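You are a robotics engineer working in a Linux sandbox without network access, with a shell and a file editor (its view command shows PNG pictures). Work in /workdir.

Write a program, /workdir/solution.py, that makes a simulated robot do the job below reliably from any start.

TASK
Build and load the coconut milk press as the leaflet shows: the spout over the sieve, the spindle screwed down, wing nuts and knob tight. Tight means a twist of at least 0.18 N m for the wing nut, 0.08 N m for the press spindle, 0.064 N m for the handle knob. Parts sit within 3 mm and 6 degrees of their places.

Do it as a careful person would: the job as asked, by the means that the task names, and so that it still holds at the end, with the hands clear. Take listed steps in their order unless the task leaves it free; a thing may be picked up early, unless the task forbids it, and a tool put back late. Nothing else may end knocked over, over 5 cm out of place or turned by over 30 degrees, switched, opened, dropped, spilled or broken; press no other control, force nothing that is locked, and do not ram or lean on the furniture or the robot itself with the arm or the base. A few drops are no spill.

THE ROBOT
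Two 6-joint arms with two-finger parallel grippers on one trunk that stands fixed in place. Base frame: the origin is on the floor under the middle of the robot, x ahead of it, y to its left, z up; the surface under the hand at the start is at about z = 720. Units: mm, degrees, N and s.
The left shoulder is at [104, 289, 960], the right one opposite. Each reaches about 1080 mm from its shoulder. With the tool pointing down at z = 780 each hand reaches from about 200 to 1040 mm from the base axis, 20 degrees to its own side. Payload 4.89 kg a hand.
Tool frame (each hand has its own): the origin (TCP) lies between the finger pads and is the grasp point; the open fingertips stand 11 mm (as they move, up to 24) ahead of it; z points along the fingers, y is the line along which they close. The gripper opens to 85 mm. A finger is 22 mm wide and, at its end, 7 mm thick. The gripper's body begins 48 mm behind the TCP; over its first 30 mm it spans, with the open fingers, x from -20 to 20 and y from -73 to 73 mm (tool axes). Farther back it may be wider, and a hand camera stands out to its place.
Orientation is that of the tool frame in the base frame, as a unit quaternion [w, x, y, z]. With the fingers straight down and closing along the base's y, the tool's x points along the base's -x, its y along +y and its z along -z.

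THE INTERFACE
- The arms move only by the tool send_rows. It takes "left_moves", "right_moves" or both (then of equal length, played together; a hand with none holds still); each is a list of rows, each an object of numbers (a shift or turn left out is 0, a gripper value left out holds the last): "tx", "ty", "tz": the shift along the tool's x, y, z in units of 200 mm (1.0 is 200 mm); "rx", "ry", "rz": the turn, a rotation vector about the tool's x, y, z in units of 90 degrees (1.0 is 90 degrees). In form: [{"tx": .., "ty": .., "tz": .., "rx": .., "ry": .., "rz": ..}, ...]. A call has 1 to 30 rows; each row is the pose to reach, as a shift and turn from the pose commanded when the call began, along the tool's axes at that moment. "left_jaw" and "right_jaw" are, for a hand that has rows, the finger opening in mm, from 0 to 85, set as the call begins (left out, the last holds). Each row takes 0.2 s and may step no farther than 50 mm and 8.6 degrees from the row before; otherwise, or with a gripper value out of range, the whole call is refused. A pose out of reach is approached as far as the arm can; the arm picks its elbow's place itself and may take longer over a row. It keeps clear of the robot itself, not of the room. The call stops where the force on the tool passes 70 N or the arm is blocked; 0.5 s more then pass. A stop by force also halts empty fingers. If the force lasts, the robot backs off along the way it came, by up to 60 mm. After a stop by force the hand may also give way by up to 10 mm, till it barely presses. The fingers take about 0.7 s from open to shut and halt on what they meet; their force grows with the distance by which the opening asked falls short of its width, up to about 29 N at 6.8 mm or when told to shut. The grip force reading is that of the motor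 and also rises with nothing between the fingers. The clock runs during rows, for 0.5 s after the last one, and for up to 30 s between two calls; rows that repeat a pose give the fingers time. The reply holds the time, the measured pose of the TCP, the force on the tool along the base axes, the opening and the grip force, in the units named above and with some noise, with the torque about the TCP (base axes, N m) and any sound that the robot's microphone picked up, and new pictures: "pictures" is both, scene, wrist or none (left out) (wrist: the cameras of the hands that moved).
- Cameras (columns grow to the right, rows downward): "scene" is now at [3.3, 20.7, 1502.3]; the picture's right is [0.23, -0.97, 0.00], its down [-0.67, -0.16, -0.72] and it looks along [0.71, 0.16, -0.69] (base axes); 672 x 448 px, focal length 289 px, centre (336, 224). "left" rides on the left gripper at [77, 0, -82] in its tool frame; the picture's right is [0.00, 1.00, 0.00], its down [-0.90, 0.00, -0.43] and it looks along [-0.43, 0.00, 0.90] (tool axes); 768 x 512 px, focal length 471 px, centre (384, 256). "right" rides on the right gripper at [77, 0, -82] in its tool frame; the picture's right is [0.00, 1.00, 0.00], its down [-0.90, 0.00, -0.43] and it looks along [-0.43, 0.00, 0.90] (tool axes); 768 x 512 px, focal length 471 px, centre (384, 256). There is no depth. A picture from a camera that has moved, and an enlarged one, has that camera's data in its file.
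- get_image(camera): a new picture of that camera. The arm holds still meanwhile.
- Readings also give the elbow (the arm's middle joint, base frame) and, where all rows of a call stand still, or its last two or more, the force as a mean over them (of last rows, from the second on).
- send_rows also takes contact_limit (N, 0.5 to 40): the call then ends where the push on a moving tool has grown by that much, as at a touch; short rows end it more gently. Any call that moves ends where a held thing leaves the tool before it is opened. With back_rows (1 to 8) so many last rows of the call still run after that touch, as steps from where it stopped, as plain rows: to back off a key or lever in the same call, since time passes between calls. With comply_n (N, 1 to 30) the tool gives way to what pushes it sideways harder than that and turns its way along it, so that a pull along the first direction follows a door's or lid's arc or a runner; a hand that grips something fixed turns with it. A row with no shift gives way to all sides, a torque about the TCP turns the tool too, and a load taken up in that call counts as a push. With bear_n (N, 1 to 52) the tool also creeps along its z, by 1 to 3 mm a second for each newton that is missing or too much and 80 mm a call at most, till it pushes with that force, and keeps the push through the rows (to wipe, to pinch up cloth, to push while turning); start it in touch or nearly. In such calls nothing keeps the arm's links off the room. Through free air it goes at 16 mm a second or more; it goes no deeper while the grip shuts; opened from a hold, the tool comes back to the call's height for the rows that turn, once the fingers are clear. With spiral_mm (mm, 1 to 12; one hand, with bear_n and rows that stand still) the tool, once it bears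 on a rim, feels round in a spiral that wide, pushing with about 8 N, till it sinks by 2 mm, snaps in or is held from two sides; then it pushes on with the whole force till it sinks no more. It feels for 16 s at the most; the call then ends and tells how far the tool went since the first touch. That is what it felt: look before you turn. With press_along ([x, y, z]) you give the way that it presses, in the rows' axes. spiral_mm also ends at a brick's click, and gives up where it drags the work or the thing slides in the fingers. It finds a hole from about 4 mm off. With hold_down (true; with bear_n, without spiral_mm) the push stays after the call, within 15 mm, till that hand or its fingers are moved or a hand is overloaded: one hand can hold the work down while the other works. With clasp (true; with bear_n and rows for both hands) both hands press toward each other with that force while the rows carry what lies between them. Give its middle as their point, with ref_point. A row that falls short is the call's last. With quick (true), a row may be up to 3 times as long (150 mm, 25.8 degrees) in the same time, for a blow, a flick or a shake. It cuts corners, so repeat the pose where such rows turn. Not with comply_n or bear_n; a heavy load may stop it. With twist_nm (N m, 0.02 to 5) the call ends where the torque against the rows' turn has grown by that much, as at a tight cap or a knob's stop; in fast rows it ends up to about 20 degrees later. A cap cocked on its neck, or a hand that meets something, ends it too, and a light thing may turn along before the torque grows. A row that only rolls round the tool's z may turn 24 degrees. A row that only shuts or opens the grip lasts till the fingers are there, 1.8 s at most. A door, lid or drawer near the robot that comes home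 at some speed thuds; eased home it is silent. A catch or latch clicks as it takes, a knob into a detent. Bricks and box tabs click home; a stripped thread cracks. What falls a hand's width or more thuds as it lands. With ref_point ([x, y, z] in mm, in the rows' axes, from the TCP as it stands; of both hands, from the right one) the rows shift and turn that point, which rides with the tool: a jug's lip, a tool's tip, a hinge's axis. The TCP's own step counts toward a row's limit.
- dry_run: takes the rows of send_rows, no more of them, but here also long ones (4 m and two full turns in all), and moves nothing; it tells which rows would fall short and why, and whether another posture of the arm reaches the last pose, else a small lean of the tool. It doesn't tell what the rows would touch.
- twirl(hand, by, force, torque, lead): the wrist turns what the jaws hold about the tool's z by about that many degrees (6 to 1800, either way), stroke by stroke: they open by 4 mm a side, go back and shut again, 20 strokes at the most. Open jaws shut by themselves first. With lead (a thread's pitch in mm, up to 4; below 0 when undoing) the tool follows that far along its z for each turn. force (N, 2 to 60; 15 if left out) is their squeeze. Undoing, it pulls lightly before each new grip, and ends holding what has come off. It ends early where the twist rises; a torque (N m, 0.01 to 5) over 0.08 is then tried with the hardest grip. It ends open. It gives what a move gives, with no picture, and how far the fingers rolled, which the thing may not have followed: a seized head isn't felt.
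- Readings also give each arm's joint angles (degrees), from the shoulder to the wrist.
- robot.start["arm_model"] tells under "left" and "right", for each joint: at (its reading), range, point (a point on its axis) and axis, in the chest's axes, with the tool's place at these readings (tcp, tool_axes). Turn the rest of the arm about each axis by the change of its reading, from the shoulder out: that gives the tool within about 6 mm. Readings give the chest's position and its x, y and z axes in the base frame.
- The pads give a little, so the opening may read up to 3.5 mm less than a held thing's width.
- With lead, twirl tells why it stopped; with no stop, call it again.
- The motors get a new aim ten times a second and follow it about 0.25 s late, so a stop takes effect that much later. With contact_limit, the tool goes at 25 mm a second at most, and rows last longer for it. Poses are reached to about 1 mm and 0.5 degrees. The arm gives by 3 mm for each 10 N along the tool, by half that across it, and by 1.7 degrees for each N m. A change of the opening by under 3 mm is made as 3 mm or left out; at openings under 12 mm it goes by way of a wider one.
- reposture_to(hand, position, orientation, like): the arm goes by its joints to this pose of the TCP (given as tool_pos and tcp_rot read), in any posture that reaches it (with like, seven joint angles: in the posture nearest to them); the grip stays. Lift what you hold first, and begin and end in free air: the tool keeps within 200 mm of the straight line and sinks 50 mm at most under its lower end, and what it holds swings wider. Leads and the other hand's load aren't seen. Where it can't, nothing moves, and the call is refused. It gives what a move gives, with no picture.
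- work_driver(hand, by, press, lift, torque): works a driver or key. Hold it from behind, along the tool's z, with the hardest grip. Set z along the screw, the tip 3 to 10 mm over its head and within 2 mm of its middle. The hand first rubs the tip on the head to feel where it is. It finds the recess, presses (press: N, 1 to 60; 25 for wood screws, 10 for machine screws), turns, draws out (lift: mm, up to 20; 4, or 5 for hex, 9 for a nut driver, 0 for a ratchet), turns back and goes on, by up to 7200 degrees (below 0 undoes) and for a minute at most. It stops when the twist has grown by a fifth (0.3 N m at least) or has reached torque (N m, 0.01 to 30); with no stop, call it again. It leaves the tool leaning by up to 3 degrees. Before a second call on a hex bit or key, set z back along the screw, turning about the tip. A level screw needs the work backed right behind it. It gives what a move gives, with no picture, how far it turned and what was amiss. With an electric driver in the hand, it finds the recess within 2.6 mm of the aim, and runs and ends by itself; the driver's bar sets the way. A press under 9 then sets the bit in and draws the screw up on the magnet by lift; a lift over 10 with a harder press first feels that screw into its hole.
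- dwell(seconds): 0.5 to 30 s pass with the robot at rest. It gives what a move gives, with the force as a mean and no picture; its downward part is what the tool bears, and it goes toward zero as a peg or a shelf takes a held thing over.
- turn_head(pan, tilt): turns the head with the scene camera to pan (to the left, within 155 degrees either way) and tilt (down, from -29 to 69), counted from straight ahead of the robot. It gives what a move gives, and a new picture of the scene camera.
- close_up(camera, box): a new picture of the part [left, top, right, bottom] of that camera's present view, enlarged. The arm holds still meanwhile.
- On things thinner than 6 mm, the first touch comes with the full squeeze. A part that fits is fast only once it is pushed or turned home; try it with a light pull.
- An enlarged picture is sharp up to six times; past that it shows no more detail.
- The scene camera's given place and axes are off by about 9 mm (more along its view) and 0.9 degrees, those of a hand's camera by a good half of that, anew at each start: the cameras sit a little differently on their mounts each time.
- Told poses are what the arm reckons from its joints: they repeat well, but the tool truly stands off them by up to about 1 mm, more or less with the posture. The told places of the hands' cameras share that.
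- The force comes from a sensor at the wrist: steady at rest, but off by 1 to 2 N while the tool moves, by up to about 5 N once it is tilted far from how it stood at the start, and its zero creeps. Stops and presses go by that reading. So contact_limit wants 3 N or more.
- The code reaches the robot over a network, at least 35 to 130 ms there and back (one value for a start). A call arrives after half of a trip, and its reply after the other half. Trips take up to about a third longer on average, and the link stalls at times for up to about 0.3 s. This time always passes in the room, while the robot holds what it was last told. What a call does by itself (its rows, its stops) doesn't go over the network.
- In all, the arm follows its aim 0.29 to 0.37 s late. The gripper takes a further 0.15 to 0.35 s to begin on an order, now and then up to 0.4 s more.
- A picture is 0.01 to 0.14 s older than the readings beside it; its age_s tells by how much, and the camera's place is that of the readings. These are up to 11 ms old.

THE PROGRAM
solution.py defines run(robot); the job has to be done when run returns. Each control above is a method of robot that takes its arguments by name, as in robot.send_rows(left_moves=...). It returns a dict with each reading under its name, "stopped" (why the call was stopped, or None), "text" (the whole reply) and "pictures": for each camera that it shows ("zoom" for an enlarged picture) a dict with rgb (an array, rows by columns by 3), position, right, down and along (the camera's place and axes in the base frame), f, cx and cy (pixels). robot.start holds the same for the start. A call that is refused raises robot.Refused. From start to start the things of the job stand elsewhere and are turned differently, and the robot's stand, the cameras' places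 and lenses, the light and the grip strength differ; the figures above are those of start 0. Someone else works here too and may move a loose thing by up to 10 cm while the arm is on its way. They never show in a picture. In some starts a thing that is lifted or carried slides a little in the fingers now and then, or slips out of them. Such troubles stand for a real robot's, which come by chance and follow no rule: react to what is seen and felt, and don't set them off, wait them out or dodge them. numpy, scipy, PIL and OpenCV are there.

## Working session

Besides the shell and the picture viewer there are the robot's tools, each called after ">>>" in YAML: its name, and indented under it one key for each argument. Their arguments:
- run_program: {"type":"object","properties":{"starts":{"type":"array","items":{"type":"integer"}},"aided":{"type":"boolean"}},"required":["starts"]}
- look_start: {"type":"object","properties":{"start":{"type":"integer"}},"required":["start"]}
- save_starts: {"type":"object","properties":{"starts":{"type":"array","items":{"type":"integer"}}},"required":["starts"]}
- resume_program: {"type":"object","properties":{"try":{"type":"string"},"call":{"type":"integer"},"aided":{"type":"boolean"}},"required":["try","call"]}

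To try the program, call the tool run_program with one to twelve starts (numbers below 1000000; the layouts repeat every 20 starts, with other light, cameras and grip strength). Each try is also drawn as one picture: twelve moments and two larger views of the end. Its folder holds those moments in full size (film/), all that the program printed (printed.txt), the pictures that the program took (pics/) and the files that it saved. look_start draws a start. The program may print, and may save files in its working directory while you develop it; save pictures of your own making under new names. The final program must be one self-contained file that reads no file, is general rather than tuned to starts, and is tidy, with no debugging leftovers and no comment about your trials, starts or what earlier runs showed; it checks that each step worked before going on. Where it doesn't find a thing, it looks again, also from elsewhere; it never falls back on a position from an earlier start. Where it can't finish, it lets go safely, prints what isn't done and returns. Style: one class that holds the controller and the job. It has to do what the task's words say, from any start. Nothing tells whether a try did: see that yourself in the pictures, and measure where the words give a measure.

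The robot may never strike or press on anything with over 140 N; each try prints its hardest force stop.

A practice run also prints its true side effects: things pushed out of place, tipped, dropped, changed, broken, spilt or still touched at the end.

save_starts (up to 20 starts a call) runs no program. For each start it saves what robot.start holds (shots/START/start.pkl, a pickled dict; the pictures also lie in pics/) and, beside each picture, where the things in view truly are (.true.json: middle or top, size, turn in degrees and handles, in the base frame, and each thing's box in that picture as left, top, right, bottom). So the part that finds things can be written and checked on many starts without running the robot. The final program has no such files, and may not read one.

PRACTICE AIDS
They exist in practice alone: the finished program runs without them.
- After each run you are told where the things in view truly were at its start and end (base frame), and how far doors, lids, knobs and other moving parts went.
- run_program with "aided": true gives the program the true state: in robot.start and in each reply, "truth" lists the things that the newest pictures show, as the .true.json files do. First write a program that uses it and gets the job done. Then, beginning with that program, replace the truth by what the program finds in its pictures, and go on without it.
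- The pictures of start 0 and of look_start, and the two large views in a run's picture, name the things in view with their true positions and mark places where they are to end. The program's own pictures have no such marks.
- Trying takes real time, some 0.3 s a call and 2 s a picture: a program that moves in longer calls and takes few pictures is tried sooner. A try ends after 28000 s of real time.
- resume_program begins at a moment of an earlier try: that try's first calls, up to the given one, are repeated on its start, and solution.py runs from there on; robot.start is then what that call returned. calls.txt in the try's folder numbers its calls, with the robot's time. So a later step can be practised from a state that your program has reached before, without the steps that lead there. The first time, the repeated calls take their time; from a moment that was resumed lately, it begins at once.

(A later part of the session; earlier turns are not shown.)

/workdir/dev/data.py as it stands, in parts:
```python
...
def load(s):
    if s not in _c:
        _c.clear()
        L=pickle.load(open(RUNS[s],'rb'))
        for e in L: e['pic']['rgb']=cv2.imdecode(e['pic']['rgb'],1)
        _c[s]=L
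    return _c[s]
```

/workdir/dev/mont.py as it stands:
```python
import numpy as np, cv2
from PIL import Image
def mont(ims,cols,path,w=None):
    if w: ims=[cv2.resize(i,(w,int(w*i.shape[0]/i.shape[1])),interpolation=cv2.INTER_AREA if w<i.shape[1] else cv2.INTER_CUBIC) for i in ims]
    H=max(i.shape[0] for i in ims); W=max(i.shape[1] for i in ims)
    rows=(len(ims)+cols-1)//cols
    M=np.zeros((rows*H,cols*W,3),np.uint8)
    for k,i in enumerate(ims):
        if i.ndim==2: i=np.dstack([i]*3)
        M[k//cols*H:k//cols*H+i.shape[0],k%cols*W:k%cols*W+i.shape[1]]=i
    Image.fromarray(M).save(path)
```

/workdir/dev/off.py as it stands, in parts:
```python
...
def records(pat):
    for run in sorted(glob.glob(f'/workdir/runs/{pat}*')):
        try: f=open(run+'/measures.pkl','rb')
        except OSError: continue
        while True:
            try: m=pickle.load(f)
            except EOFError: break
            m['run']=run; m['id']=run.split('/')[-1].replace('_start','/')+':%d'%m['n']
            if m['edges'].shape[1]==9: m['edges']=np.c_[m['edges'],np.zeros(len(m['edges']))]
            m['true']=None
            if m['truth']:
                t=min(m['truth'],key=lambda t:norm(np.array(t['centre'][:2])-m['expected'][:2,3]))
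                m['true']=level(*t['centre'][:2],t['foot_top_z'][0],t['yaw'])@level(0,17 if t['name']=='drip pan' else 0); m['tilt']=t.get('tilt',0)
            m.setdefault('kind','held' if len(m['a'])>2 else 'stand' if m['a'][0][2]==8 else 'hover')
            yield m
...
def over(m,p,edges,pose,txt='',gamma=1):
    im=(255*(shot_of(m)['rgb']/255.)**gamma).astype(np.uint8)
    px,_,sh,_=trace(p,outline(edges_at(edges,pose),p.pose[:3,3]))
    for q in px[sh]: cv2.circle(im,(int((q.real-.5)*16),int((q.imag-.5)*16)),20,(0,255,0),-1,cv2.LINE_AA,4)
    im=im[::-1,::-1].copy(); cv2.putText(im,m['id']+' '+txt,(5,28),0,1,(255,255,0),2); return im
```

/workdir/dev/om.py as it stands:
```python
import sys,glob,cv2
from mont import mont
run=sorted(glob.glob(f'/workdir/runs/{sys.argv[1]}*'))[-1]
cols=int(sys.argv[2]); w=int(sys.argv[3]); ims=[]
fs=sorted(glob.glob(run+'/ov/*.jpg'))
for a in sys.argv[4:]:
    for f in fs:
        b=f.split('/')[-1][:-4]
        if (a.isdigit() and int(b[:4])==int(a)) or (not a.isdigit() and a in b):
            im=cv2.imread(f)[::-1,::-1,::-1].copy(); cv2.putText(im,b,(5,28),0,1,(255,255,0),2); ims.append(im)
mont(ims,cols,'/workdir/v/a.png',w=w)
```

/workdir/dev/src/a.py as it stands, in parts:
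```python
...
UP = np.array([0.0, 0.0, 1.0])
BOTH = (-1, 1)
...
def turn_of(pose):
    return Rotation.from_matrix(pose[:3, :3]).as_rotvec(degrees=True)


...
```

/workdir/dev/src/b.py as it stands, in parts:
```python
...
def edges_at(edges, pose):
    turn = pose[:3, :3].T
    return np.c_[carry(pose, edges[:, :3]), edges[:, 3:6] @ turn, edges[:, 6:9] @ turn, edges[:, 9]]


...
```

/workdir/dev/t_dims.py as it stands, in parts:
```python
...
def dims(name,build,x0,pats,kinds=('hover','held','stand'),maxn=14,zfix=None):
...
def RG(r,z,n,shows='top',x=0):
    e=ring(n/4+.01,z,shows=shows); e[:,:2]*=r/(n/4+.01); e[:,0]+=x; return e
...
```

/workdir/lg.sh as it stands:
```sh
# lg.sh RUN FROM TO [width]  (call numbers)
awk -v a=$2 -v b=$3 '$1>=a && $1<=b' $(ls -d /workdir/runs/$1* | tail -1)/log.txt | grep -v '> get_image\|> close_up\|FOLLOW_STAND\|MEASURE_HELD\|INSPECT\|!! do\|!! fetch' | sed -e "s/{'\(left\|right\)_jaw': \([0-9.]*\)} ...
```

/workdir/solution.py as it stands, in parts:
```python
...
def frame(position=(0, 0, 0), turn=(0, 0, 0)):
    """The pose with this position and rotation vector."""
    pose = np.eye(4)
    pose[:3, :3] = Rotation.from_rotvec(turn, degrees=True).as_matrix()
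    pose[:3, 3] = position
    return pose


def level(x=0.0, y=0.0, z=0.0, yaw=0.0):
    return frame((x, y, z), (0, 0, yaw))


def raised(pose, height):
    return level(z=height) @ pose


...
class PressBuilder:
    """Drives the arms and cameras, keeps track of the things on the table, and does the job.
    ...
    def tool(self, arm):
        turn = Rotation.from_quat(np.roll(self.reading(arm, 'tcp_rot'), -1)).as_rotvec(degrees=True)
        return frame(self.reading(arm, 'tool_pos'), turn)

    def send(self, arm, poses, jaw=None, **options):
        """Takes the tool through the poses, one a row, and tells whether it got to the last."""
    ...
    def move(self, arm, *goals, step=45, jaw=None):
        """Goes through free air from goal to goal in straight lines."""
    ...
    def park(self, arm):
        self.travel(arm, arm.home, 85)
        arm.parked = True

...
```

```bash
cd /workdir; sed -n '380,384p' runs/028_start23/calls.txt | cut -c1-400; bash lg.sh 028_start23 453 537 160 | grep -v "jaw0.0\|jaw36\|stand True" | awk '$1<495 || $1>519'
```

```text
380 637.6 s close_up
381 638.0 s get_image
382 639.3 s send_rows
383 641.1 s send_rows
384 642.6 s send_rows
 453 773.8 measure press spindle exp (727.2 1.3 862.8 y-3.4) got (727.5 1.3 862.8 y-3.5) sup 0.64 TRUE (728.0 0.0 864.0 y-64.0)
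 453 773.8 DO turning handle
 453 773.8 FETCH turning handle
 453 773.8 SURVEY right
 454 776.9 > r 7 jaw85.0 [704.7 -248.9 1030.5] j7=0 w=85.1 F[0.3 0.3 0.0] T[-0.02 0.06 -0.02] 
 455 776.9 loose handle (787.6 -289.7 724.0 y-90.0) knob (709.0 -401.3 720.0 y-0.0) tray (747.1 -245.9 720.0 y90.2)
 455 776.9 PICK_UP turning handle
 456 781.0 > r 13 jaw38.2 [788.2 -289.8 793.8] j7=90 w=38.4 F[0.3 0.7 0.7] T[-0.09 0.03 -0.01] 
 457 781.0 measure turning handle exp (787.6 -289.7 724.0 y-90.0) got (788.3 -289.8 724.0 y-90.1) sup 0.68 TRUE (788.0 -291.0 724.0 y-90.0)
 458 783.0 > r 2 [787.6 -289.9 765.0] j7=90 w=38.4 F[-0.1 0.3 -0.1] T[-0.04 -0.04 -0.01] 
 459 785.0 > r 7 cl4 [788.7 -289.9 749.4] j7=90 w=38.4 F[0.4 0.4 0.6] T[-0.04 0.07 0.02] 
 461 788.4 > r 6 cl9 [788.2 -289.9 776.7] j7=90 w=28.3 F[0.4 0.7 -0.6] T[-0.09 0.06 -0.02] 
 461 788.4 PUT_IN right turning handle
 462 792.8 > r 18 [727.3 3.2 993.6] j7=27 w=28.3 F[-0.1 0.7 -0.1] T[-0.08 -0.03 -0.01] 
 463 792.8 measure turning handle exp (727.6 2.8 968.2 y-3.6 t0.3) got (728.1 4.0 968.2 y-3.3 t0.3) sup 0.61 TRUE (728.0 2.0 968.0 y-3.0) tilt 1
 463 792.8 held [-0.4 1.0 25.4] [0.9 179.9 -0.4]
 465 794.6 > r 2 [727.2 -0.1 974.7] j7=26 w=28.3 F[0.4 0.7 -0.3] T[-0.09 0.05 -0.01] 
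 466 799.4 > r 21 cl4 [727.3 0.7 948.4] j7=27 w=28.3 F[0.4 0.3 0.3] T[-0.04 0.04 0.00] STOP row 21 touch
 467 800.7 > r 1 jaw38.2 [727.3 0.7 948.5] j7=27 w=38.1 F[0.5 0.5 0.6] T[-0.08 0.06 0.00] 
 468 803.4 > r 10 cl9 [726.9 0.6 992.7] j7=27 w=38.1 F[0.2 0.6 -0.2] T[-0.07 0.02 -0.01] 
 468 803.4 CHECK right turning handle
 470 803.4 measure turning handle exp (727.6 1.3 922.3 y-3.5) got (731.9 0.6 915.7 y-3.8 t3.7) sup 0.66 TRUE (728.0 0.0 923.0 y-4.0)
 470 803.4 !! check it sits 7.9 mm and 4 degrees off
 470 803.4 CLEAR_HANDS
 471 806.6 > r 9 cl9 [727.0 0.4 1032.7] j7=27 w=38.1 F[0.3 0.4 -0.5] T[-0.06 0.02 -0.01] 
 471 806.6 DO turning handle
 471 806.6 DO handle knob
 471 806.6 FETCH handle knob
 471 806.6 SURVEY right
 472 808.8 > r 7 jaw85.0 [705.1 -248.9 1032.4] j7=0 w=85.1 F[0.4 0.4 -0.2] T[-0.06 0.06 -0.02] 
 473 808.8 loose knob (709.2 -401.3 720.0 y-0.0) tray (747.3 -245.7 720.0 y90.1)
 473 808.8 PICK_UP handle knob
 474 813.1 > r 13 jaw35.4 [708.6 -402.1 796.9] j7=79 w=35.3 F[0.2 0.4 0.4] T[-0.06 0.03 0.00] 
 475 813.1 measure handle knob exp (709.2 -401.3 720.0 y-0.0) got (710.0 -401.1 720.0 y-0.0) sup 0.69 TRUE (710.0 -402.0 720.0 y-161.0)
 476 814.5 > r 2 [710.1 -401.0 767.6] j7=80 w=35.3 F[0.2 0.5 0.0] T[-0.04 0.02 0.00] 
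 477 816.8 > r 8 cl4 [710.3 -401.0 746.4] j7=80 w=35.3 F[0.3 0.7 -0.2] T[-0.09 0.04 0.00] 
 479 820.0 > r 6 cl9 [710.3 -401.0 774.2] j7=80 w=25.5 F[0.1 0.6 -0.9] T[-0.07 0.01 -0.01] 
 479 820.0 PUT_IN right handle knob
 480 825.1 > r 22 [727.5 0.9 997.1] j7=-4 w=25.5 F[0.3 0.1 -0.3] T[-0.01 0.05 -0.01] 
 481 825.1 measure handle knob exp (728.3 0.8 970.8 y116.4 t0.4) got (728.6 2.3 970.8 y116.4 t0.4) sup 0.45 TRUE (729.0 1.0 970.0 y-45.0) tilt 1
 481 825.1 held [-0.9 0.9 26.4] [-127.2 -127.2 0.2]
 483 826.9 > r 2 [727.7 -0.2 976.0] j7=-4 w=25.5 F[0.5 0.3 0.2] T[-0.04 0.08 0.00] 
 484 829.0 > r 9 cl4 [726.7 0.0 966.8] j7=-4 w=25.5 F[-0.2 1.3 -0.3] T[-0.12 0.04 0.01] STOP row 8 touch
 485 830.1 > r 1 jaw35.4 [726.7 -0.1 966.8] j7=-4 w=35.3 F[0.2 0.5 0.4] T[-0.06 0.03 0.00] 
 486 833.0 > r 11 cl9 [727.1 0.1 1017.4] j7=-4 w=35.3 F[0.4 0.3 0.0] T[-0.04 0.07 -0.03] 
 486 833.0 CHECK right handle knob
 488 833.0 measure handle knob exp (727.7 1.3 939.1 y116.8) got (728.0 1.7 939.1 y116.8) sup 0.58 TRUE (728.0 0.0 940.0 y-45.0)
 488 833.0 SCREW_DOWN handle knob
 491 834.8 measure handle knob exp (728.0 1.7 939.8 y116.8) got (726.7 1.1 942.6 y116.8 t0.7) sup 0.71 TRUE (728.0 0.0 940.0 y-45.0)
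 493 843.5 > r 12 cl4 [726.2 1.1 961.0] j7=-160 w=35.3 F[0.2 0.2 0.7] T[-0.03 0.03 0.01] 
 520 903.7 > r 14 {'twist_nm': 0.08} [726.5 0.2 960.0] j7=160 w=26.0 F[0.5 -1.6 0.3] T[-0.16 0.08 0.02] 
 522 905.9 > r 1 [726.7 1.0 960.1] j7=160 w=36.4 F[0.3 0.4 -0.3] T[-0.05 0.05 -0.01] 
 523 909.4 > r 14 [726.8 1.1 961.0] j7=-160 w=36.4 F[-0.1 0.0 -0.2] T[-0.01 0.01 -0.01] 
 525 917.8 > r 30 {'twist_nm': 0.08} [727.5 -0.1 960.2] j7=72 w=25.2 F[1.0 0.6 -0.6] T[0.01 0.01 -0.12] STOP row 30 (right hand): the torque grew by the amount 
 527 920.0 > r 1 [726.5 1.0 960.5] j7=72 w=36.1 F[0.2 0.2 -0.3] T[0.00 0.04 -0.01] 
 528 922.7 > r 10 [726.5 1.1 960.3] j7=-160 w=36.1 F[0.1 0.4 0.1] T[-0.07 0.02 0.00] 
 530 924.9 > r 1 [726.8 0.5 960.3] j7=-158 w=25.5 F[-0.5 -3.0 0.2] T[0.00 0.02 0.12] 
 531 925.8 > r 1 [726.8 0.6 960.3] j7=-155 w=25.5 F[-0.3 -2.5 0.1] T[-0.08 0.04 0.11] 
 532 926.7 > r 1 [726.8 0.6 960.2] j7=-152 w=25.5 F[-0.2 -3.0 0.2] T[-0.02 0.04 0.35] 
 534 930.5 > r 9 cl9 [726.5 1.3 1002.2] j7=-151 w=36.4 F[-0.2 0.5 -0.5] T[-0.07 -0.03 -0.04] 
 535 935.2 > r 20 [753.3 11.0 1033.4] j7=-0 w=36.4 F[0.2 0.8 -0.1] T[-0.10 0.04 -0.02] 
 535 935.2 CHECK right handle knob
 537 935.2 measure handle knob exp (726.3 1.1 933.6 y116.8 t0.7) got (726.0 1.0 938.6 y116.8 t2.4) sup 0.69 TRUE (728.0 0.0 934.0 y-44.0)
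 537 935.2 !! check it sits 5.2 mm and 2 degrees off
 537 935.2 CLEAR_HANDS
```

```bash
cd /workdir/dev; python3 om.py 028_start23 3 560 457 463 470 475 481 488 491 537 380 2>&1 | tail -3; grep -h "T\[" ../runs/028_start23/log.txt | awk '$1>540' | grep -o "^ *[0-9]* \|T\[[^]]*\]" | paste - - | awk '{t=$NF; gsub(/\]/,"",t); if (t>0.15||t<-0.15) printf "%s:%s ",$1,t}'
```

```text
544:-0.01 545:-0.09 546:-0.01 549:-0.02 553:0.39 554:-0.01 555:-0.01 556:-0.03 559:-0.02 560:-0.01 565:-0.02 566:-0.08 570:-0.01 573:-0.02 574:-0.01 577:-0.02 584:-0.06 594:-0.01 595:-0.02 596:-0.02 599:-0.01 606:-0.04 608:-0.01 609:-0.01 610:-0.01 616:-0.01 618:-0.01 621:-0.01 
```

View /workdir/v/a.png

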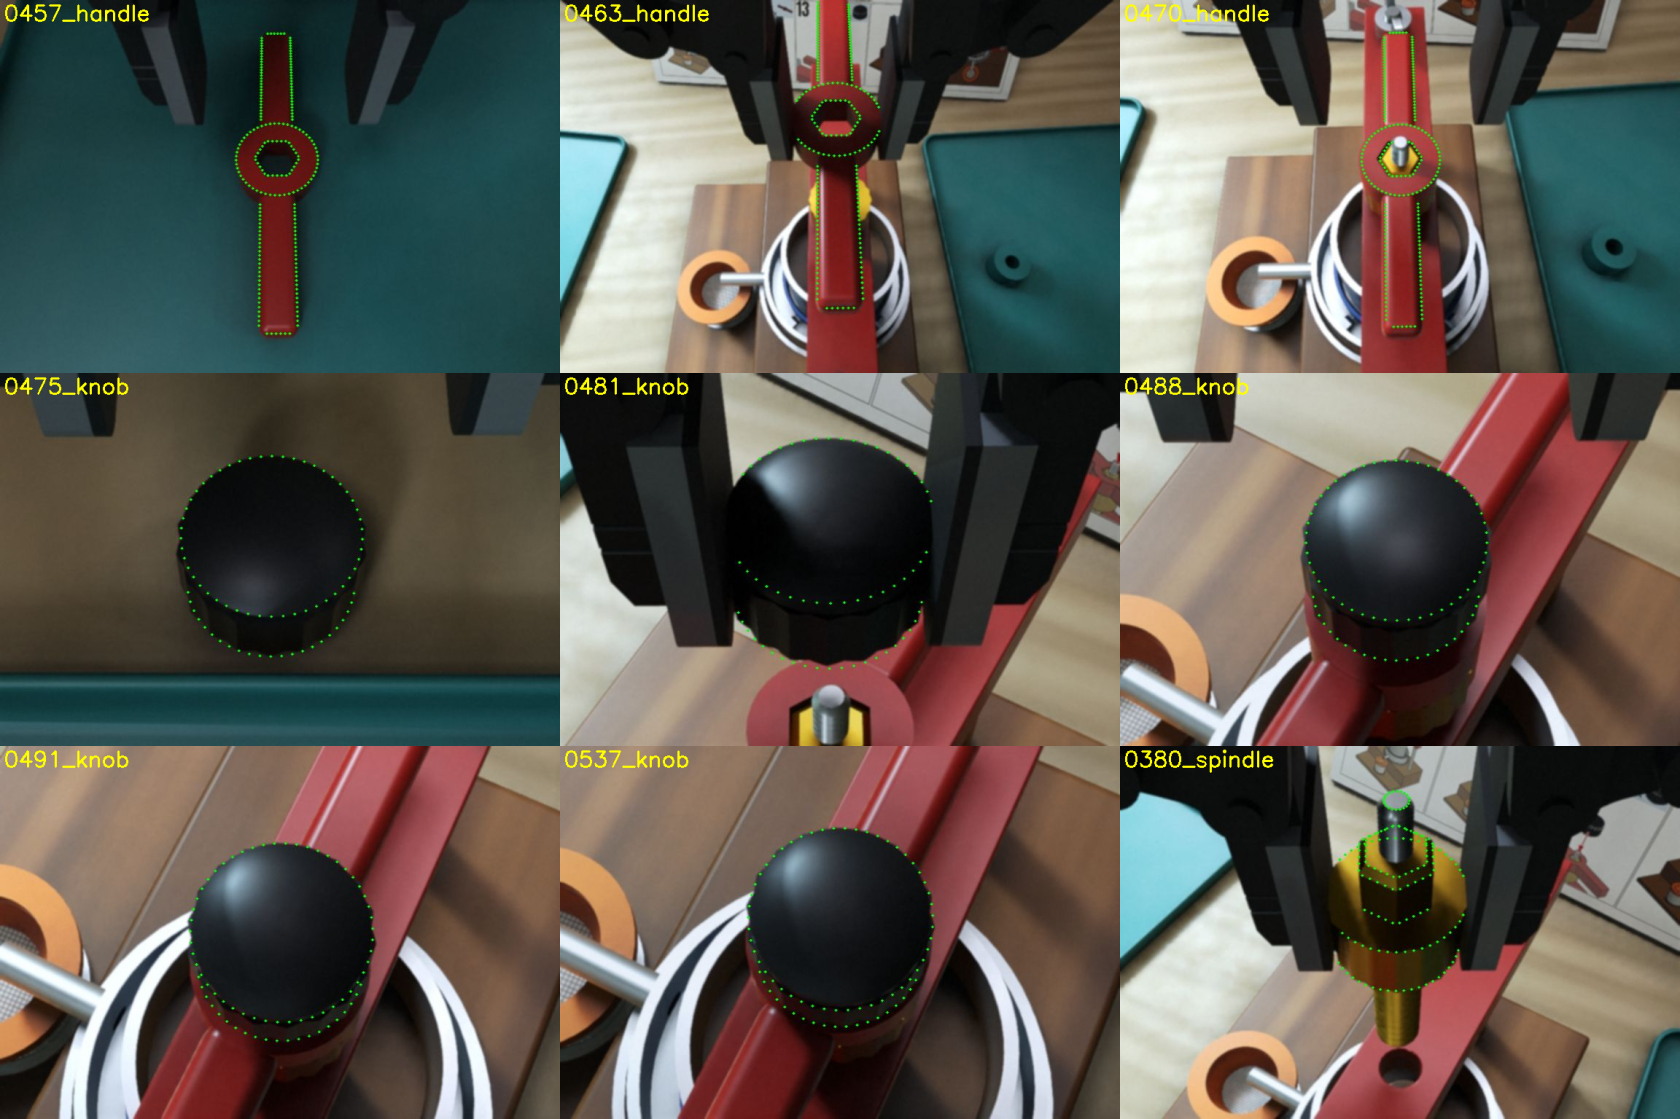

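```bash
cd /workdir; cat dev/src/[a-e].py > solution.py; cat >> solution.py <<'E'
def run(robot):
    import pickle
    B=PressBuilder(robot); arm=B.arms['right']; rng=np.random.default_rng(0); L=[]
    B.park(B.arms['left']); B.move(arm,frame((720,-60,1060),(0,180,0)))
    base=arm.aim.copy(); L.append(('start',arm.aim.copy(),B.tool(arm)))
    def go(tag,poses,**k):
        B.send(arm,poses,**k); L.append((tag,arm.aim.copy(),B.tool(arm)))
    for i in range(8):
        g=level(*rng.uniform(-15,15,2),0)@base
        go('big',[g,g]); go('still',[g]); go('still',[g,g,g])
        h=level(*rng.uniform(-1,1,2),0)@g
        go('small',[h]); go('still',[h])
        go('down5',[raised(h,-z) for z in np.linspace(1.25,5,4)],contact_limit=4)
        go('down25',[raised(h,-z) for z in np.linspace(6.5,30,17)],contact_limit=4)
        go('still',[raised(h,-30)])
    pickle.dump(L,open('L.pkl','wb'))
E
```

```text
(no output)
```

>>> run_program:
  starts: [23]
  aided: true

```text
start 23: the program ran to its end; ended at 97 s after 66 calls; force stops 0; side effects: none; picture: runs/029_start23/film.png
truly, at the start (base frame, mm): press stand middle [730.0, 40.0, 817.0], turned 177.0 degrees; catch beaker middle [685.0, 305.0, 742.0], turned -100.0 degrees; milk sieve middle [774.0, 289.0, 734.0], turned -100.0 degrees; drip pan middle [887.0, 425.0, 737.0], turned -51.0 degrees; strainer dish middle [865.0, 288.0, 733.0], turned -100.0 degrees; press cylinder middle [721.0, 466.0, 757.0], turned -100.0 degrees; coconut bundle middle [743.0, 376.0, 742.0], turned -100.0 degrees; wooden plunger middle [658.0, -171.0, 744.0], turned -90.0 degrees; cross beam middle [853.0, -246.0, 732.0], turned -90.0 degrees; turning handle middle [788.0, -291.0, 729.0], turned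 -90.0 degrees; wing nut middle [670.0, -298.0, 734.0], turned -58.0 degrees; wing nut middle [635.0, -359.0, 734.0], turned 101.0 degrees; press spindle middle [743.0, -161.0, 765.0], turned -90.0 degrees; handle knob middle [710.0, -402.0, 729.0], turned -161.0 degrees; teal press tray middle [794.0, 372.0, 726.0], turned -100.0 degrees; teal spindle tray middle [748.0, -246.0, 733.0], turned -90.0 degrees
truly, at the end (base frame, mm): press stand middle [730.0, 40.0, 817.0], turned 177.0 degrees; catch beaker middle [685.0, 305.0, 742.0], turned -100.0 degrees; milk sieve middle [774.0, 289.0, 734.0], turned -100.0 degrees; drip pan middle [887.0, 425.0, 737.0], turned -51.0 degrees; strainer dish middle [865.0, 288.0, 733.0], turned -100.0 degrees; press cylinder middle [721.0, 466.0, 757.0], turned -100.0 degrees; coconut bundle middle [743.0, 376.0, 742.0], turned -100.0 degrees; wooden plunger middle [658.0, -171.0, 744.0], turned -90.0 degrees; cross beam middle [853.0, -246.0, 732.0], turned -90.0 degrees; turning handle middle [788.0, -291.0, 729.0], turned -90.0 degrees; wing nut middle [670.0, -298.0, 734.0], turned -58.0 degrees; wing nut middle [635.0, -359.0, 734.0], turned 101.0 degrees; press spindle middle [743.0, -161.0, 765.0], turned -90.0 degrees; handle knob middle [710.0, -402.0, 729.0], turned -161.0 degrees; teal spindle tray middle [748.0, -246.0, 733.0], turned -90.0 degrees; press leaflet middle [1069.0, -26.0, 853.0], turned -98.0 degrees
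```

```bash
cd /workdir/dev; cat > /tmp/an.py <<'E'
from off import *
L=pickle.load(open('/workdir/runs/029_start23/L.pkl','rb'))
for i,(t,a,m) in enumerate(L):
    e=m[:3,3]-a[:3,3]; r=turn_of(m@inv(a))
    print('%s(%.1f %.1f %.1f|%.1f %.1f)'%(t[:6],*e,*r[:2]),end='\n' if i%8==0 else ' ')
E
PYTHONPATH=. python3 /tmp/an.py
```

```text
Traceback (most recent call last):
  File "/tmp/an.py", line 1, in <module>
    from off import *
  File "/workdir/dev/off.py", line 2, in <module>
    exec(''.join(open(f'/workdir/dev/src/{k}.py').read() for k in 'abcde'))
    ~~~~^^^^^^^^^^^^^^^^^^^^^^^^^^^^^^^^^^^^^^^^^^^^^^^^^^^^^^^^^^^^^^^^^^^
  File "<string>", line 11, in <module>
ModuleNotFoundError: No module named 'cv2'
```

```bash
cd /workdir/dev; python3 - < /tmp/an.py
```

```text
start(-0.2 0.1 -0.2|-0.1 -0.1)
big(-0.0 0.3 -0.3|-0.0 -0.1) still(-0.1 0.4 -0.2|-0.0 -0.1) still(-0.1 0.4 -0.2|-0.0 -0.1) small(-0.1 0.4 -0.2|-0.0 -0.1) still(-0.1 0.5 -0.4|-0.0 -0.1) down5(-0.1 0.4 0.2|-0.0 -0.1) down25(0.0 0.3 0.0|-0.1 -0.1) still(0.0 0.3 0.1|-0.0 -0.1)
big(-0.4 -0.5 -0.3|-0.1 -0.1) still(-0.5 -0.6 -0.3|-0.0 -0.1) still(-0.5 -0.6 -0.3|-0.0 -0.1) small(0.5 0.2 0.0|-0.0 -0.1) still(0.4 0.3 -0.3|-0.0 -0.1) down5(-0.1 0.2 0.1|-0.1 -0.1) down25(-0.4 0.1 0.1|-0.1 -0.1) still(-0.3 0.1 0.2|-0.0 -0.1)
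big(-0.5 0.0 0.4|-0.0 -0.1) still(-0.5 0.0 0.1|-0.0 -0.1) still(-0.5 0.0 0.1|-0.0 -0.1) small(-0.0 -0.4 0.2|-0.0 -0.1) still(-0.1 -0.5 0.2|-0.0 -0.1) down5(-0.0 -0.4 -0.3|-0.0 -0.1) down25(-0.0 -0.4 0.2|-0.0 -0.1) still(-0.0 -0.4 0.5|-0.0 -0.1)
big(-0.4 -0.0 -0.1|-0.0 -0.1) still(-0.4 0.5 -0.2|-0.1 -0.1) still(-0.4 0.4 -0.1|-0.0 -0.1) small(0.1 -0.3 0.3|-0.0 -0.1) still(0.1 -0.4 0.3|-0.0 -0.1) down5(0.0 -0.2 -0.4|-0.1 -0.1) down25(-0.1 -0.1 0.0|-0.0 -0.1) still(-0.2 -0.2 0.1|-0.0 -0.1)
big(-0.3 0.4 -0.3|-0.1 -0.1) still(-0.1 0.1 -0.4|-0.0 -0.1) still(-0.1 0.1 -0.4|-0.0 -0.1) small(0.3 0.2 -0.4|-0.0 -0.1) still(0.3 0.2 -0.4|-0.0 -0.1) down5(0.3 0.4 0.0|-0.1 -0.1) down25(-0.2 0.5 0.2|-0.0 -0.1) still(-0.2 0.5 0.3|-0.0 -0.1)
big(-0.9 0.2 0.5|-0.0 -0.2) still(-0.8 0.4 0.1|-0.0 -0.1) still(-0.8 0.4 0.1|-0.0 -0.1) small(0.2 -0.0 0.1|-0.1 -0.1) still(0.2 0.1 0.1|-0.0 -0.1) down5(-0.1 -0.1 -0.3|-0.1 -0.1) down25(-0.2 0.1 0.2|-0.0 -0.1) still(-0.2 -0.0 0.3|-0.0 -0.1)
big(-0.7 -0.7 -0.5|-0.1 -0.1) still(-0.6 -0.8 -0.4|-0.0 -0.1) still(-0.6 -0.8 -0.4|-0.0 -0.1) small(-0.7 -0.3 -0.4|-0.1 -0.1) still(-0.7 -0.4 -0.4|-0.0 -0.1) down5(-0.3 -0.4 -0.1|-0.1 -0.1) down25(-0.7 -0.4 0.0|-0.0 -0.1) still(-0.7 -0.4 0.2|-0.0 -0.1)
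big(-0.5 0.6 0.3|-0.1 -0.1) still(-0.4 0.5 0.0|-0.0 -0.1) still(-0.4 0.5 0.1|-0.0 -0.1) small(-0.7 0.7 0.1|-0.0 -0.1) still(-0.7 0.8 0.1|-0.0 -0.1) down5(-0.5 0.1 -0.5|-0.0 -0.1) down25(-0.4 -0.1 0.0|-0.0 -0.1) still(-0.4 -0.1 0.1|-0.0 -0.1)
```

```bash
cd /workdir; grep -h "^ *[0-9]* *[0-9.]* *\(mount\|measure\|held\)" runs/028_start21/log.txt | sed 's/  */ /g; s/measure //; s/ t0.0)/)/g' | awk '$1<165' | cut -d' ' -f1,3- | cut -c1-150; cd dev; python3 om.py 028_start21 3 520 bundle
```

```text
 25.6 mount [-2.02 1.70 -3.77] [-0.16 -0.16 -0.24]
 48.1 mount [-1.34 1.15 16.02] [0.10 0.11 -0.01]
 59.5 catch beaker exp (695.9 280.9 724.0 y-0.0) got (693.3 283.1 724.0 y-0.0) sup 0.06 TRUE (725.0 284.0 724.0 y-98.0) tilt 0
 68.6 catch beaker exp (725.9 285.2 724.0 y-0.0) got (725.6 285.1 724.0 y-0.0) sup 0.87 TRUE (725.0 284.0 724.0 y-98.0) tilt 0
 78.3 catch beaker exp (773.7 95.1 761.4 y44.0 t0.2) got (773.3 94.9 760.5 y44.0 t0.3) sup 0.89 TRUE (772.0 94.0 761.0 y-54.0) tilt 0
 78.3 held [0.2 0.3 38.8] [-23.6 178.2 0.6]
 86.0 catch beaker exp (773.4 94.8 734.0 y44.3) got (773.6 94.6 734.0 y44.3) sup 0.90 TRUE (772.0 94.0 734.0 y-54.0) tilt 0
 93.2 milk sieve exp (785.0 267.8 724.0 y-0.0) got (784.4 267.3 724.0 y-0.0) sup 0.86 TRUE (784.0 266.0 724.0 y-99.0) tilt 0
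 102.8 milk sieve exp (773.9 93.9 795.0 y59.4 t0.1) got (773.1 94.7 794.2 y59.4 t0.1) sup 0.92 TRUE (772.0 93.0 794.0 y-39.0) tilt 0
 102.8 held [0.1 0.4 33.1] [0.6 179.9 0.6]
 111.6 milk sieve exp (773.7 94.7 756.0 y59.3) got (774.0 94.6 756.0 y59.3) sup 0.83 TRUE (773.0 93.0 756.0 y-40.0) tilt 0
 119.3 drip pan exp (901.2 383.8 724.0 y85.0) got (900.9 383.6 724.6 y85.3 t0.8) sup 0.70 TRUE (900.1 382.5 724.0 y85.0) tilt 1
 130.5 drip pan exp (748.4 2.1 806.4 y164.3 t0.1) got (748.9 2.0 806.4 y164.5 t0.1) sup 0.14 TRUE (748.6 1.6 806.0 y165.0) tilt 0
 130.5 held [0.3 50.4 33.2] [-176.5 -34.6 0.0]
 138.7 drip pan exp (747.2 2.4 778.0 y164.3) got (748.4 2.8 778.0 y164.7) sup 0.66 TRUE (747.6 1.6 778.0 y165.0) tilt 0
 145.4 strainer dish exp (875.8 269.6 724.0 y-0.0) got (875.7 268.9 724.0 y-0.0) sup 0.82 TRUE (875.0 268.0 724.0 y-99.0) tilt 0
 155.9 strainer dish exp (748.6 2.9 829.0 y-45.6 t0.1) got (748.6 3.6 829.0 y-45.6 t0.1) sup 0.74 TRUE (748.0 3.0 829.0 y-144.0) tilt 0
 155.9 held [0.5 0.6 24.8] [-0.0 -179.9 -0.0]
 164.6 strainer dish exp (748.5 2.8 781.5 y-45.7) got (748.7 3.3 781.5 y-45.7) sup 0.78 TRUE (748.0 2.0 782.0 y-145.0) tilt 0
 170.4 press cylinder exp (727.2 443.1 724.0 y-0.0) got (727.0 442.8 724.0 y-0.0) sup 0.86 TRUE (726.0 442.0 724.0 y-99.0) tilt 0
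 181.7 press cylinder exp (748.5 3.8 830.8 y-30.6 t0.1) got (747.9 4.5 830.8 y-30.6 t0.1) sup 0.40 TRUE (747.0 4.0 831.0 y-129.0) tilt 0
 181.7 held [0.5 0.4 60.1] [-23.7 178.1 0.2]
 192.1 press cylinder exp (748.7 3.2 786.4 y-30.7) got (749.1 2.8 786.4 y-30.7) sup 0.73 TRUE (748.0 2.0 787.0 y-129.0) tilt 0
 197.7 coconut bundle exp (752.2 354.1 724.0 y-0.0) got (751.9 353.4 724.0 y-0.0) sup 0.74 TRUE (751.0 352.0 724.0 y-99.0) tilt 0
 207.8 coconut bundle exp (748.7 2.4 876.7 y-15.6 t0.3) got (748.7 3.0 878.0 y-15.6 t3.0) sup 0.78 TRUE (748.0 2.0 876.0 y-114.0) tilt 0
 207.8 held [1.0 0.7 34.7] [0.0 177.1 -1.2]
 217.3 coconut bundle exp (749.4 3.1 786.4 y-15.7) got (748.7 5.8 786.4 y-15.7) sup 0.62 TRUE (747.0 5.0 787.0 y-116.0) tilt 0
 231.1 wooden plunger exp (708.5 -170.0 724.0 y-0.0) got (708.9 -170.5 724.0 y-0.0) sup 0.74 TRUE (708.0 -171.0 724.0 y-90.0) tilt 0
 240.8 wooden plunger exp (749.2 2.6 878.1 y13.9 t0.3) got (749.5 2.3 878.1 y13.9 t0.3) sup 0.55 TRUE (749.0 2.0 878.0 y-76.0) tilt 0
 240.8 held [-0.1 -0.3 52.2] [-24.1 178.4 0.0]
 252.2 wooden plunger exp (748.4 2.5 822.6 y14.2) got (748.9 2.7 822.6 y14.2) sup 0.48 TRUE (748.0 2.0 823.0 y-76.0) tilt 0
 259.8 cross beam exp (903.1 -245.5 724.0 y90.0) got (903.2 -245.5 724.0 y89.9) sup 0.93 TRUE (903.0 -246.0 724.0 y-90.0) tilt 0
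```

View /workdir/v/a.png

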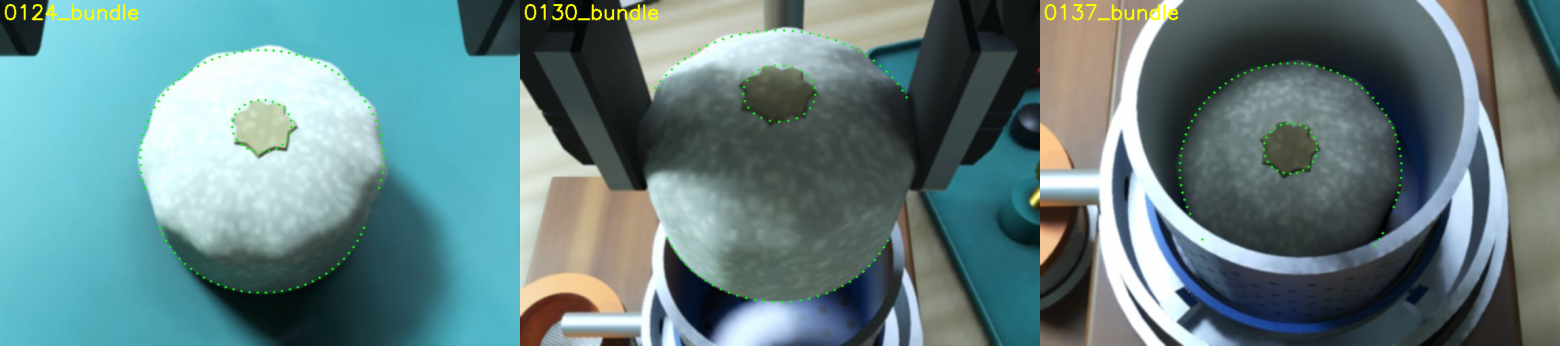

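```bash
cd /workdir/dev; sed -i "s/'held' if len(m\['a'\])>2 else/'held' if len(m['a'])>2 else/" off.py; cat > /tmp/d.py <<'E'
from t_dims import *
def HX(f,z,n,shows='top'):
    fl=L((f/2,-.29*f,z),(f/2,.29*f,z),n,UP if shows=='top' else (1,0,0)); return np.vstack([edges_at(fl,level(yaw=y)) for y in range(0,360,60)])
def handle(x): return np.vstack([RG(x[0],x[1],56),HX(x[2],x[1],6)]+[L((s*x[3],-3,x[4]),(s*x[3],3,x[4]),5) for s in BOTH]+[L((s*17,t*x[5],x[6]),(s*54,t*x[5],x[6]),14) for s in BOTH for t in BOTH])
x,S=dims('turning handle',handle,[14.05,10.4,13.4,57.6,8.9,5.7,8.9],['028']); I=[over(m,p,handle(x),P,'',.6) for m,p,P in S[-3:]]
def knob(x): return np.vstack([RG(x[0],x[1],50,'far'),RG(x[2],x[3],50,'near'),RG(x[4],x[5],50,'near')])
x,S=dims('handle knob',knob,[12.5,14.3,12.5,14.3,12.5,0],['028']); I+=[over(m,p,knob(x),P,'',.5) for m,p,P in S[-4:-1]]
def sp(x): return np.vstack([RG(x[0],x[1],54),RG(x[0],x[2],54,'near'),RG(x[3],x[4],20),HX(x[5],x[6],5),HX(x[7],x[8],5),HX(x[5],x[1],5,'near')])
x,S=dims('press spindle',sp,[13.6,58.8,45,2,80.8,13,68.3,10.5,69.8],['028']); I+=[over(m,p,sp(x),P,'',.6) for m,p,P in S[-4:-1]]
mont(I,3,'/workdir/v/a.png',540)
E
python3 - < /tmp/d.py
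```

```text
turning handle [13.99, 10.82, 13.58, 57.84, 9.0, 5.89, 7.82]
   | ho 0.88 dz-0.2 | he 0.83 dz0.3 | he 0.84 dz0.9 | st 0.77 dz-0.2 | ho 0.82 dz1.5 | he 0.67 dz0.1 | st 0.63 dz0.3 | ho 0.85 dz0.8 | he 0.70 dz-0.7 | st 0.73 dz-0.2
handle knob [12.68, 13.72, 12.5, 13.77, 12.91, 1.13]
   | ho 0.67 dz0.0 | he 0.69 dz-0.3 | st 0.75 dz-0.2 | st 0.77 dz-0.4 | st 0.74 dz-0.1 | ho 0.75 dz-0.2 | he 0.63 dz-0.1 | st 0.72 dz0.1 | st 0.68 dz0.2 | st 0.66 dz0.3 | st 0.69 dz1.2 | st 0.73 dz1.3 | st 0.69 dz1.0 | st 0.69 dz0.9 | ho 0.85 dz0.1 | he 0.70 dz-0.4 | st 0.79 dz-0.1 | st 0.77 dz-0.0 | st 0.77 dz-0.0
press spindle [13.58, 58.78, 44.9, 2.01, 80.77, 13.04, 68.15, 10.52, 69.78]
   | ho 0.72 dz0.5 | ho 0.74 dz0.3 | he 0.64 dz0.1 | st 0.72 dz-0.0 | st 0.74 dz-0.3 | st 0.71 dz-0.5 | ho 0.71 dz0.6 | he 0.59 dz-0.0 | he 0.58 dz-0.1 | he 0.60 dz0.0 | st 0.72 dz0.3 | st 0.65 dz0.1 | st 0.67 dz-0.0 | ho 0.76 dz0.1 | ho 0.74 dz0.1 | he 0.67 dz-0.5 | st 0.71 dz0.2 | st 0.69 dz-0.4 | st 0.73 dz-0.3
```

```bash
cd /workdir; for r in 028_start21 028_start33; do grep -h "cl9\|contact_limit': 9" runs/$r/log.txt | grep -o "w=[0-9.]*" | tr '\n' ' '; echo; done; grep -h "jaw': \(49\|52\|74\|65\|15\)" runs/028_start21/log.txt | cut -c1-120
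```

```text
w=64.4 w=54.4 w=64.4 w=57.2 w=67.7 w=4.0 w=14.0 w=79.9 w=85.3 w=72.0 w=82.4 w=55.1 w=65.5 w=65.5 w=22.0 w=31.7 w=29.9 w=39.6 w=16.9 w=27.4 w=48.2 w=16.9 w=27.4 w=48.2 w=26.6 w=37.1 w=36.7 w=28.4 w=28.4 w=38.5 w=25.9 w=34.9 w=36.4 
w=54.0 w=64.0 w=58.0 w=68.0 w=4.0 w=14.0 w=80.8 w=85.2 w=72.0 w=82.4 w=55.6 w=66.0 w=21.6 w=31.6 w=30.0 w=40.0 w=16.8 w=16.8 w=26.8 w=48.4 w=16.8 w=27.2 w=48.4 w=26.8 w=37.2 w=37.2 w=28.4 w=38.4 w=26.0 w=36.0 w=36.0 
  42   73.6    > l 1 {'left_jaw': 49.0} [725.7 285.1 762.4] j7=15 w=54.4 F[-0.1 -0.2 0.5] T[0.07 -0.02 0.01] 
  59   98.0    > l 1 {'left_jaw': 52.0} [784.7 267.8 756.4] j7=1 w=57.2 F[0.3 -0.4 0.2] T[0.06 0.03 -0.01] 
  93  151.0    > l 1 {'left_jaw': 74.0} [876.2 268.8 748.3] j7=1 w=79.9 F[-0.5 0.1 -0.7] T[-0.03 -0.04 -0.01] 
 110  176.2    > l 1 {'left_jaw': 65.0} [727.1 442.8 784.3] j7=2 w=72.0 F[0.3 -0.9 0.3] T[0.10 0.07 0.00] 
 123  197.7    > l 6 {'left_jaw': 65.6} [751.5 354.7 815.3] j7=-6 w=66.2 F[-0.3 -0.6 -0.6] T[0.08 -0.03 0.01] 
 127  202.7    > l 1 {'left_jaw': 52.0} [752.5 353.3 760.1] j7=-6 w=55.1 F[0.9 -0.5 0.3] T[0.08 0.13 0.00] 
 134  214.2   > l 1 {'left_jaw': 65.6} [752.0 2.6 875.2] j7=5 w=65.5 F[0.1 -0.1 0.2] T[0.02 0.02 -0.02] 
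 146  236.5    > r 1 {'right_jaw': 15.0} [708.9 -170.6 776.3] j7=-6 w=22.0 F[-0.5 -0.9 0.3] T[0.13 -0.04 0.01] 
```

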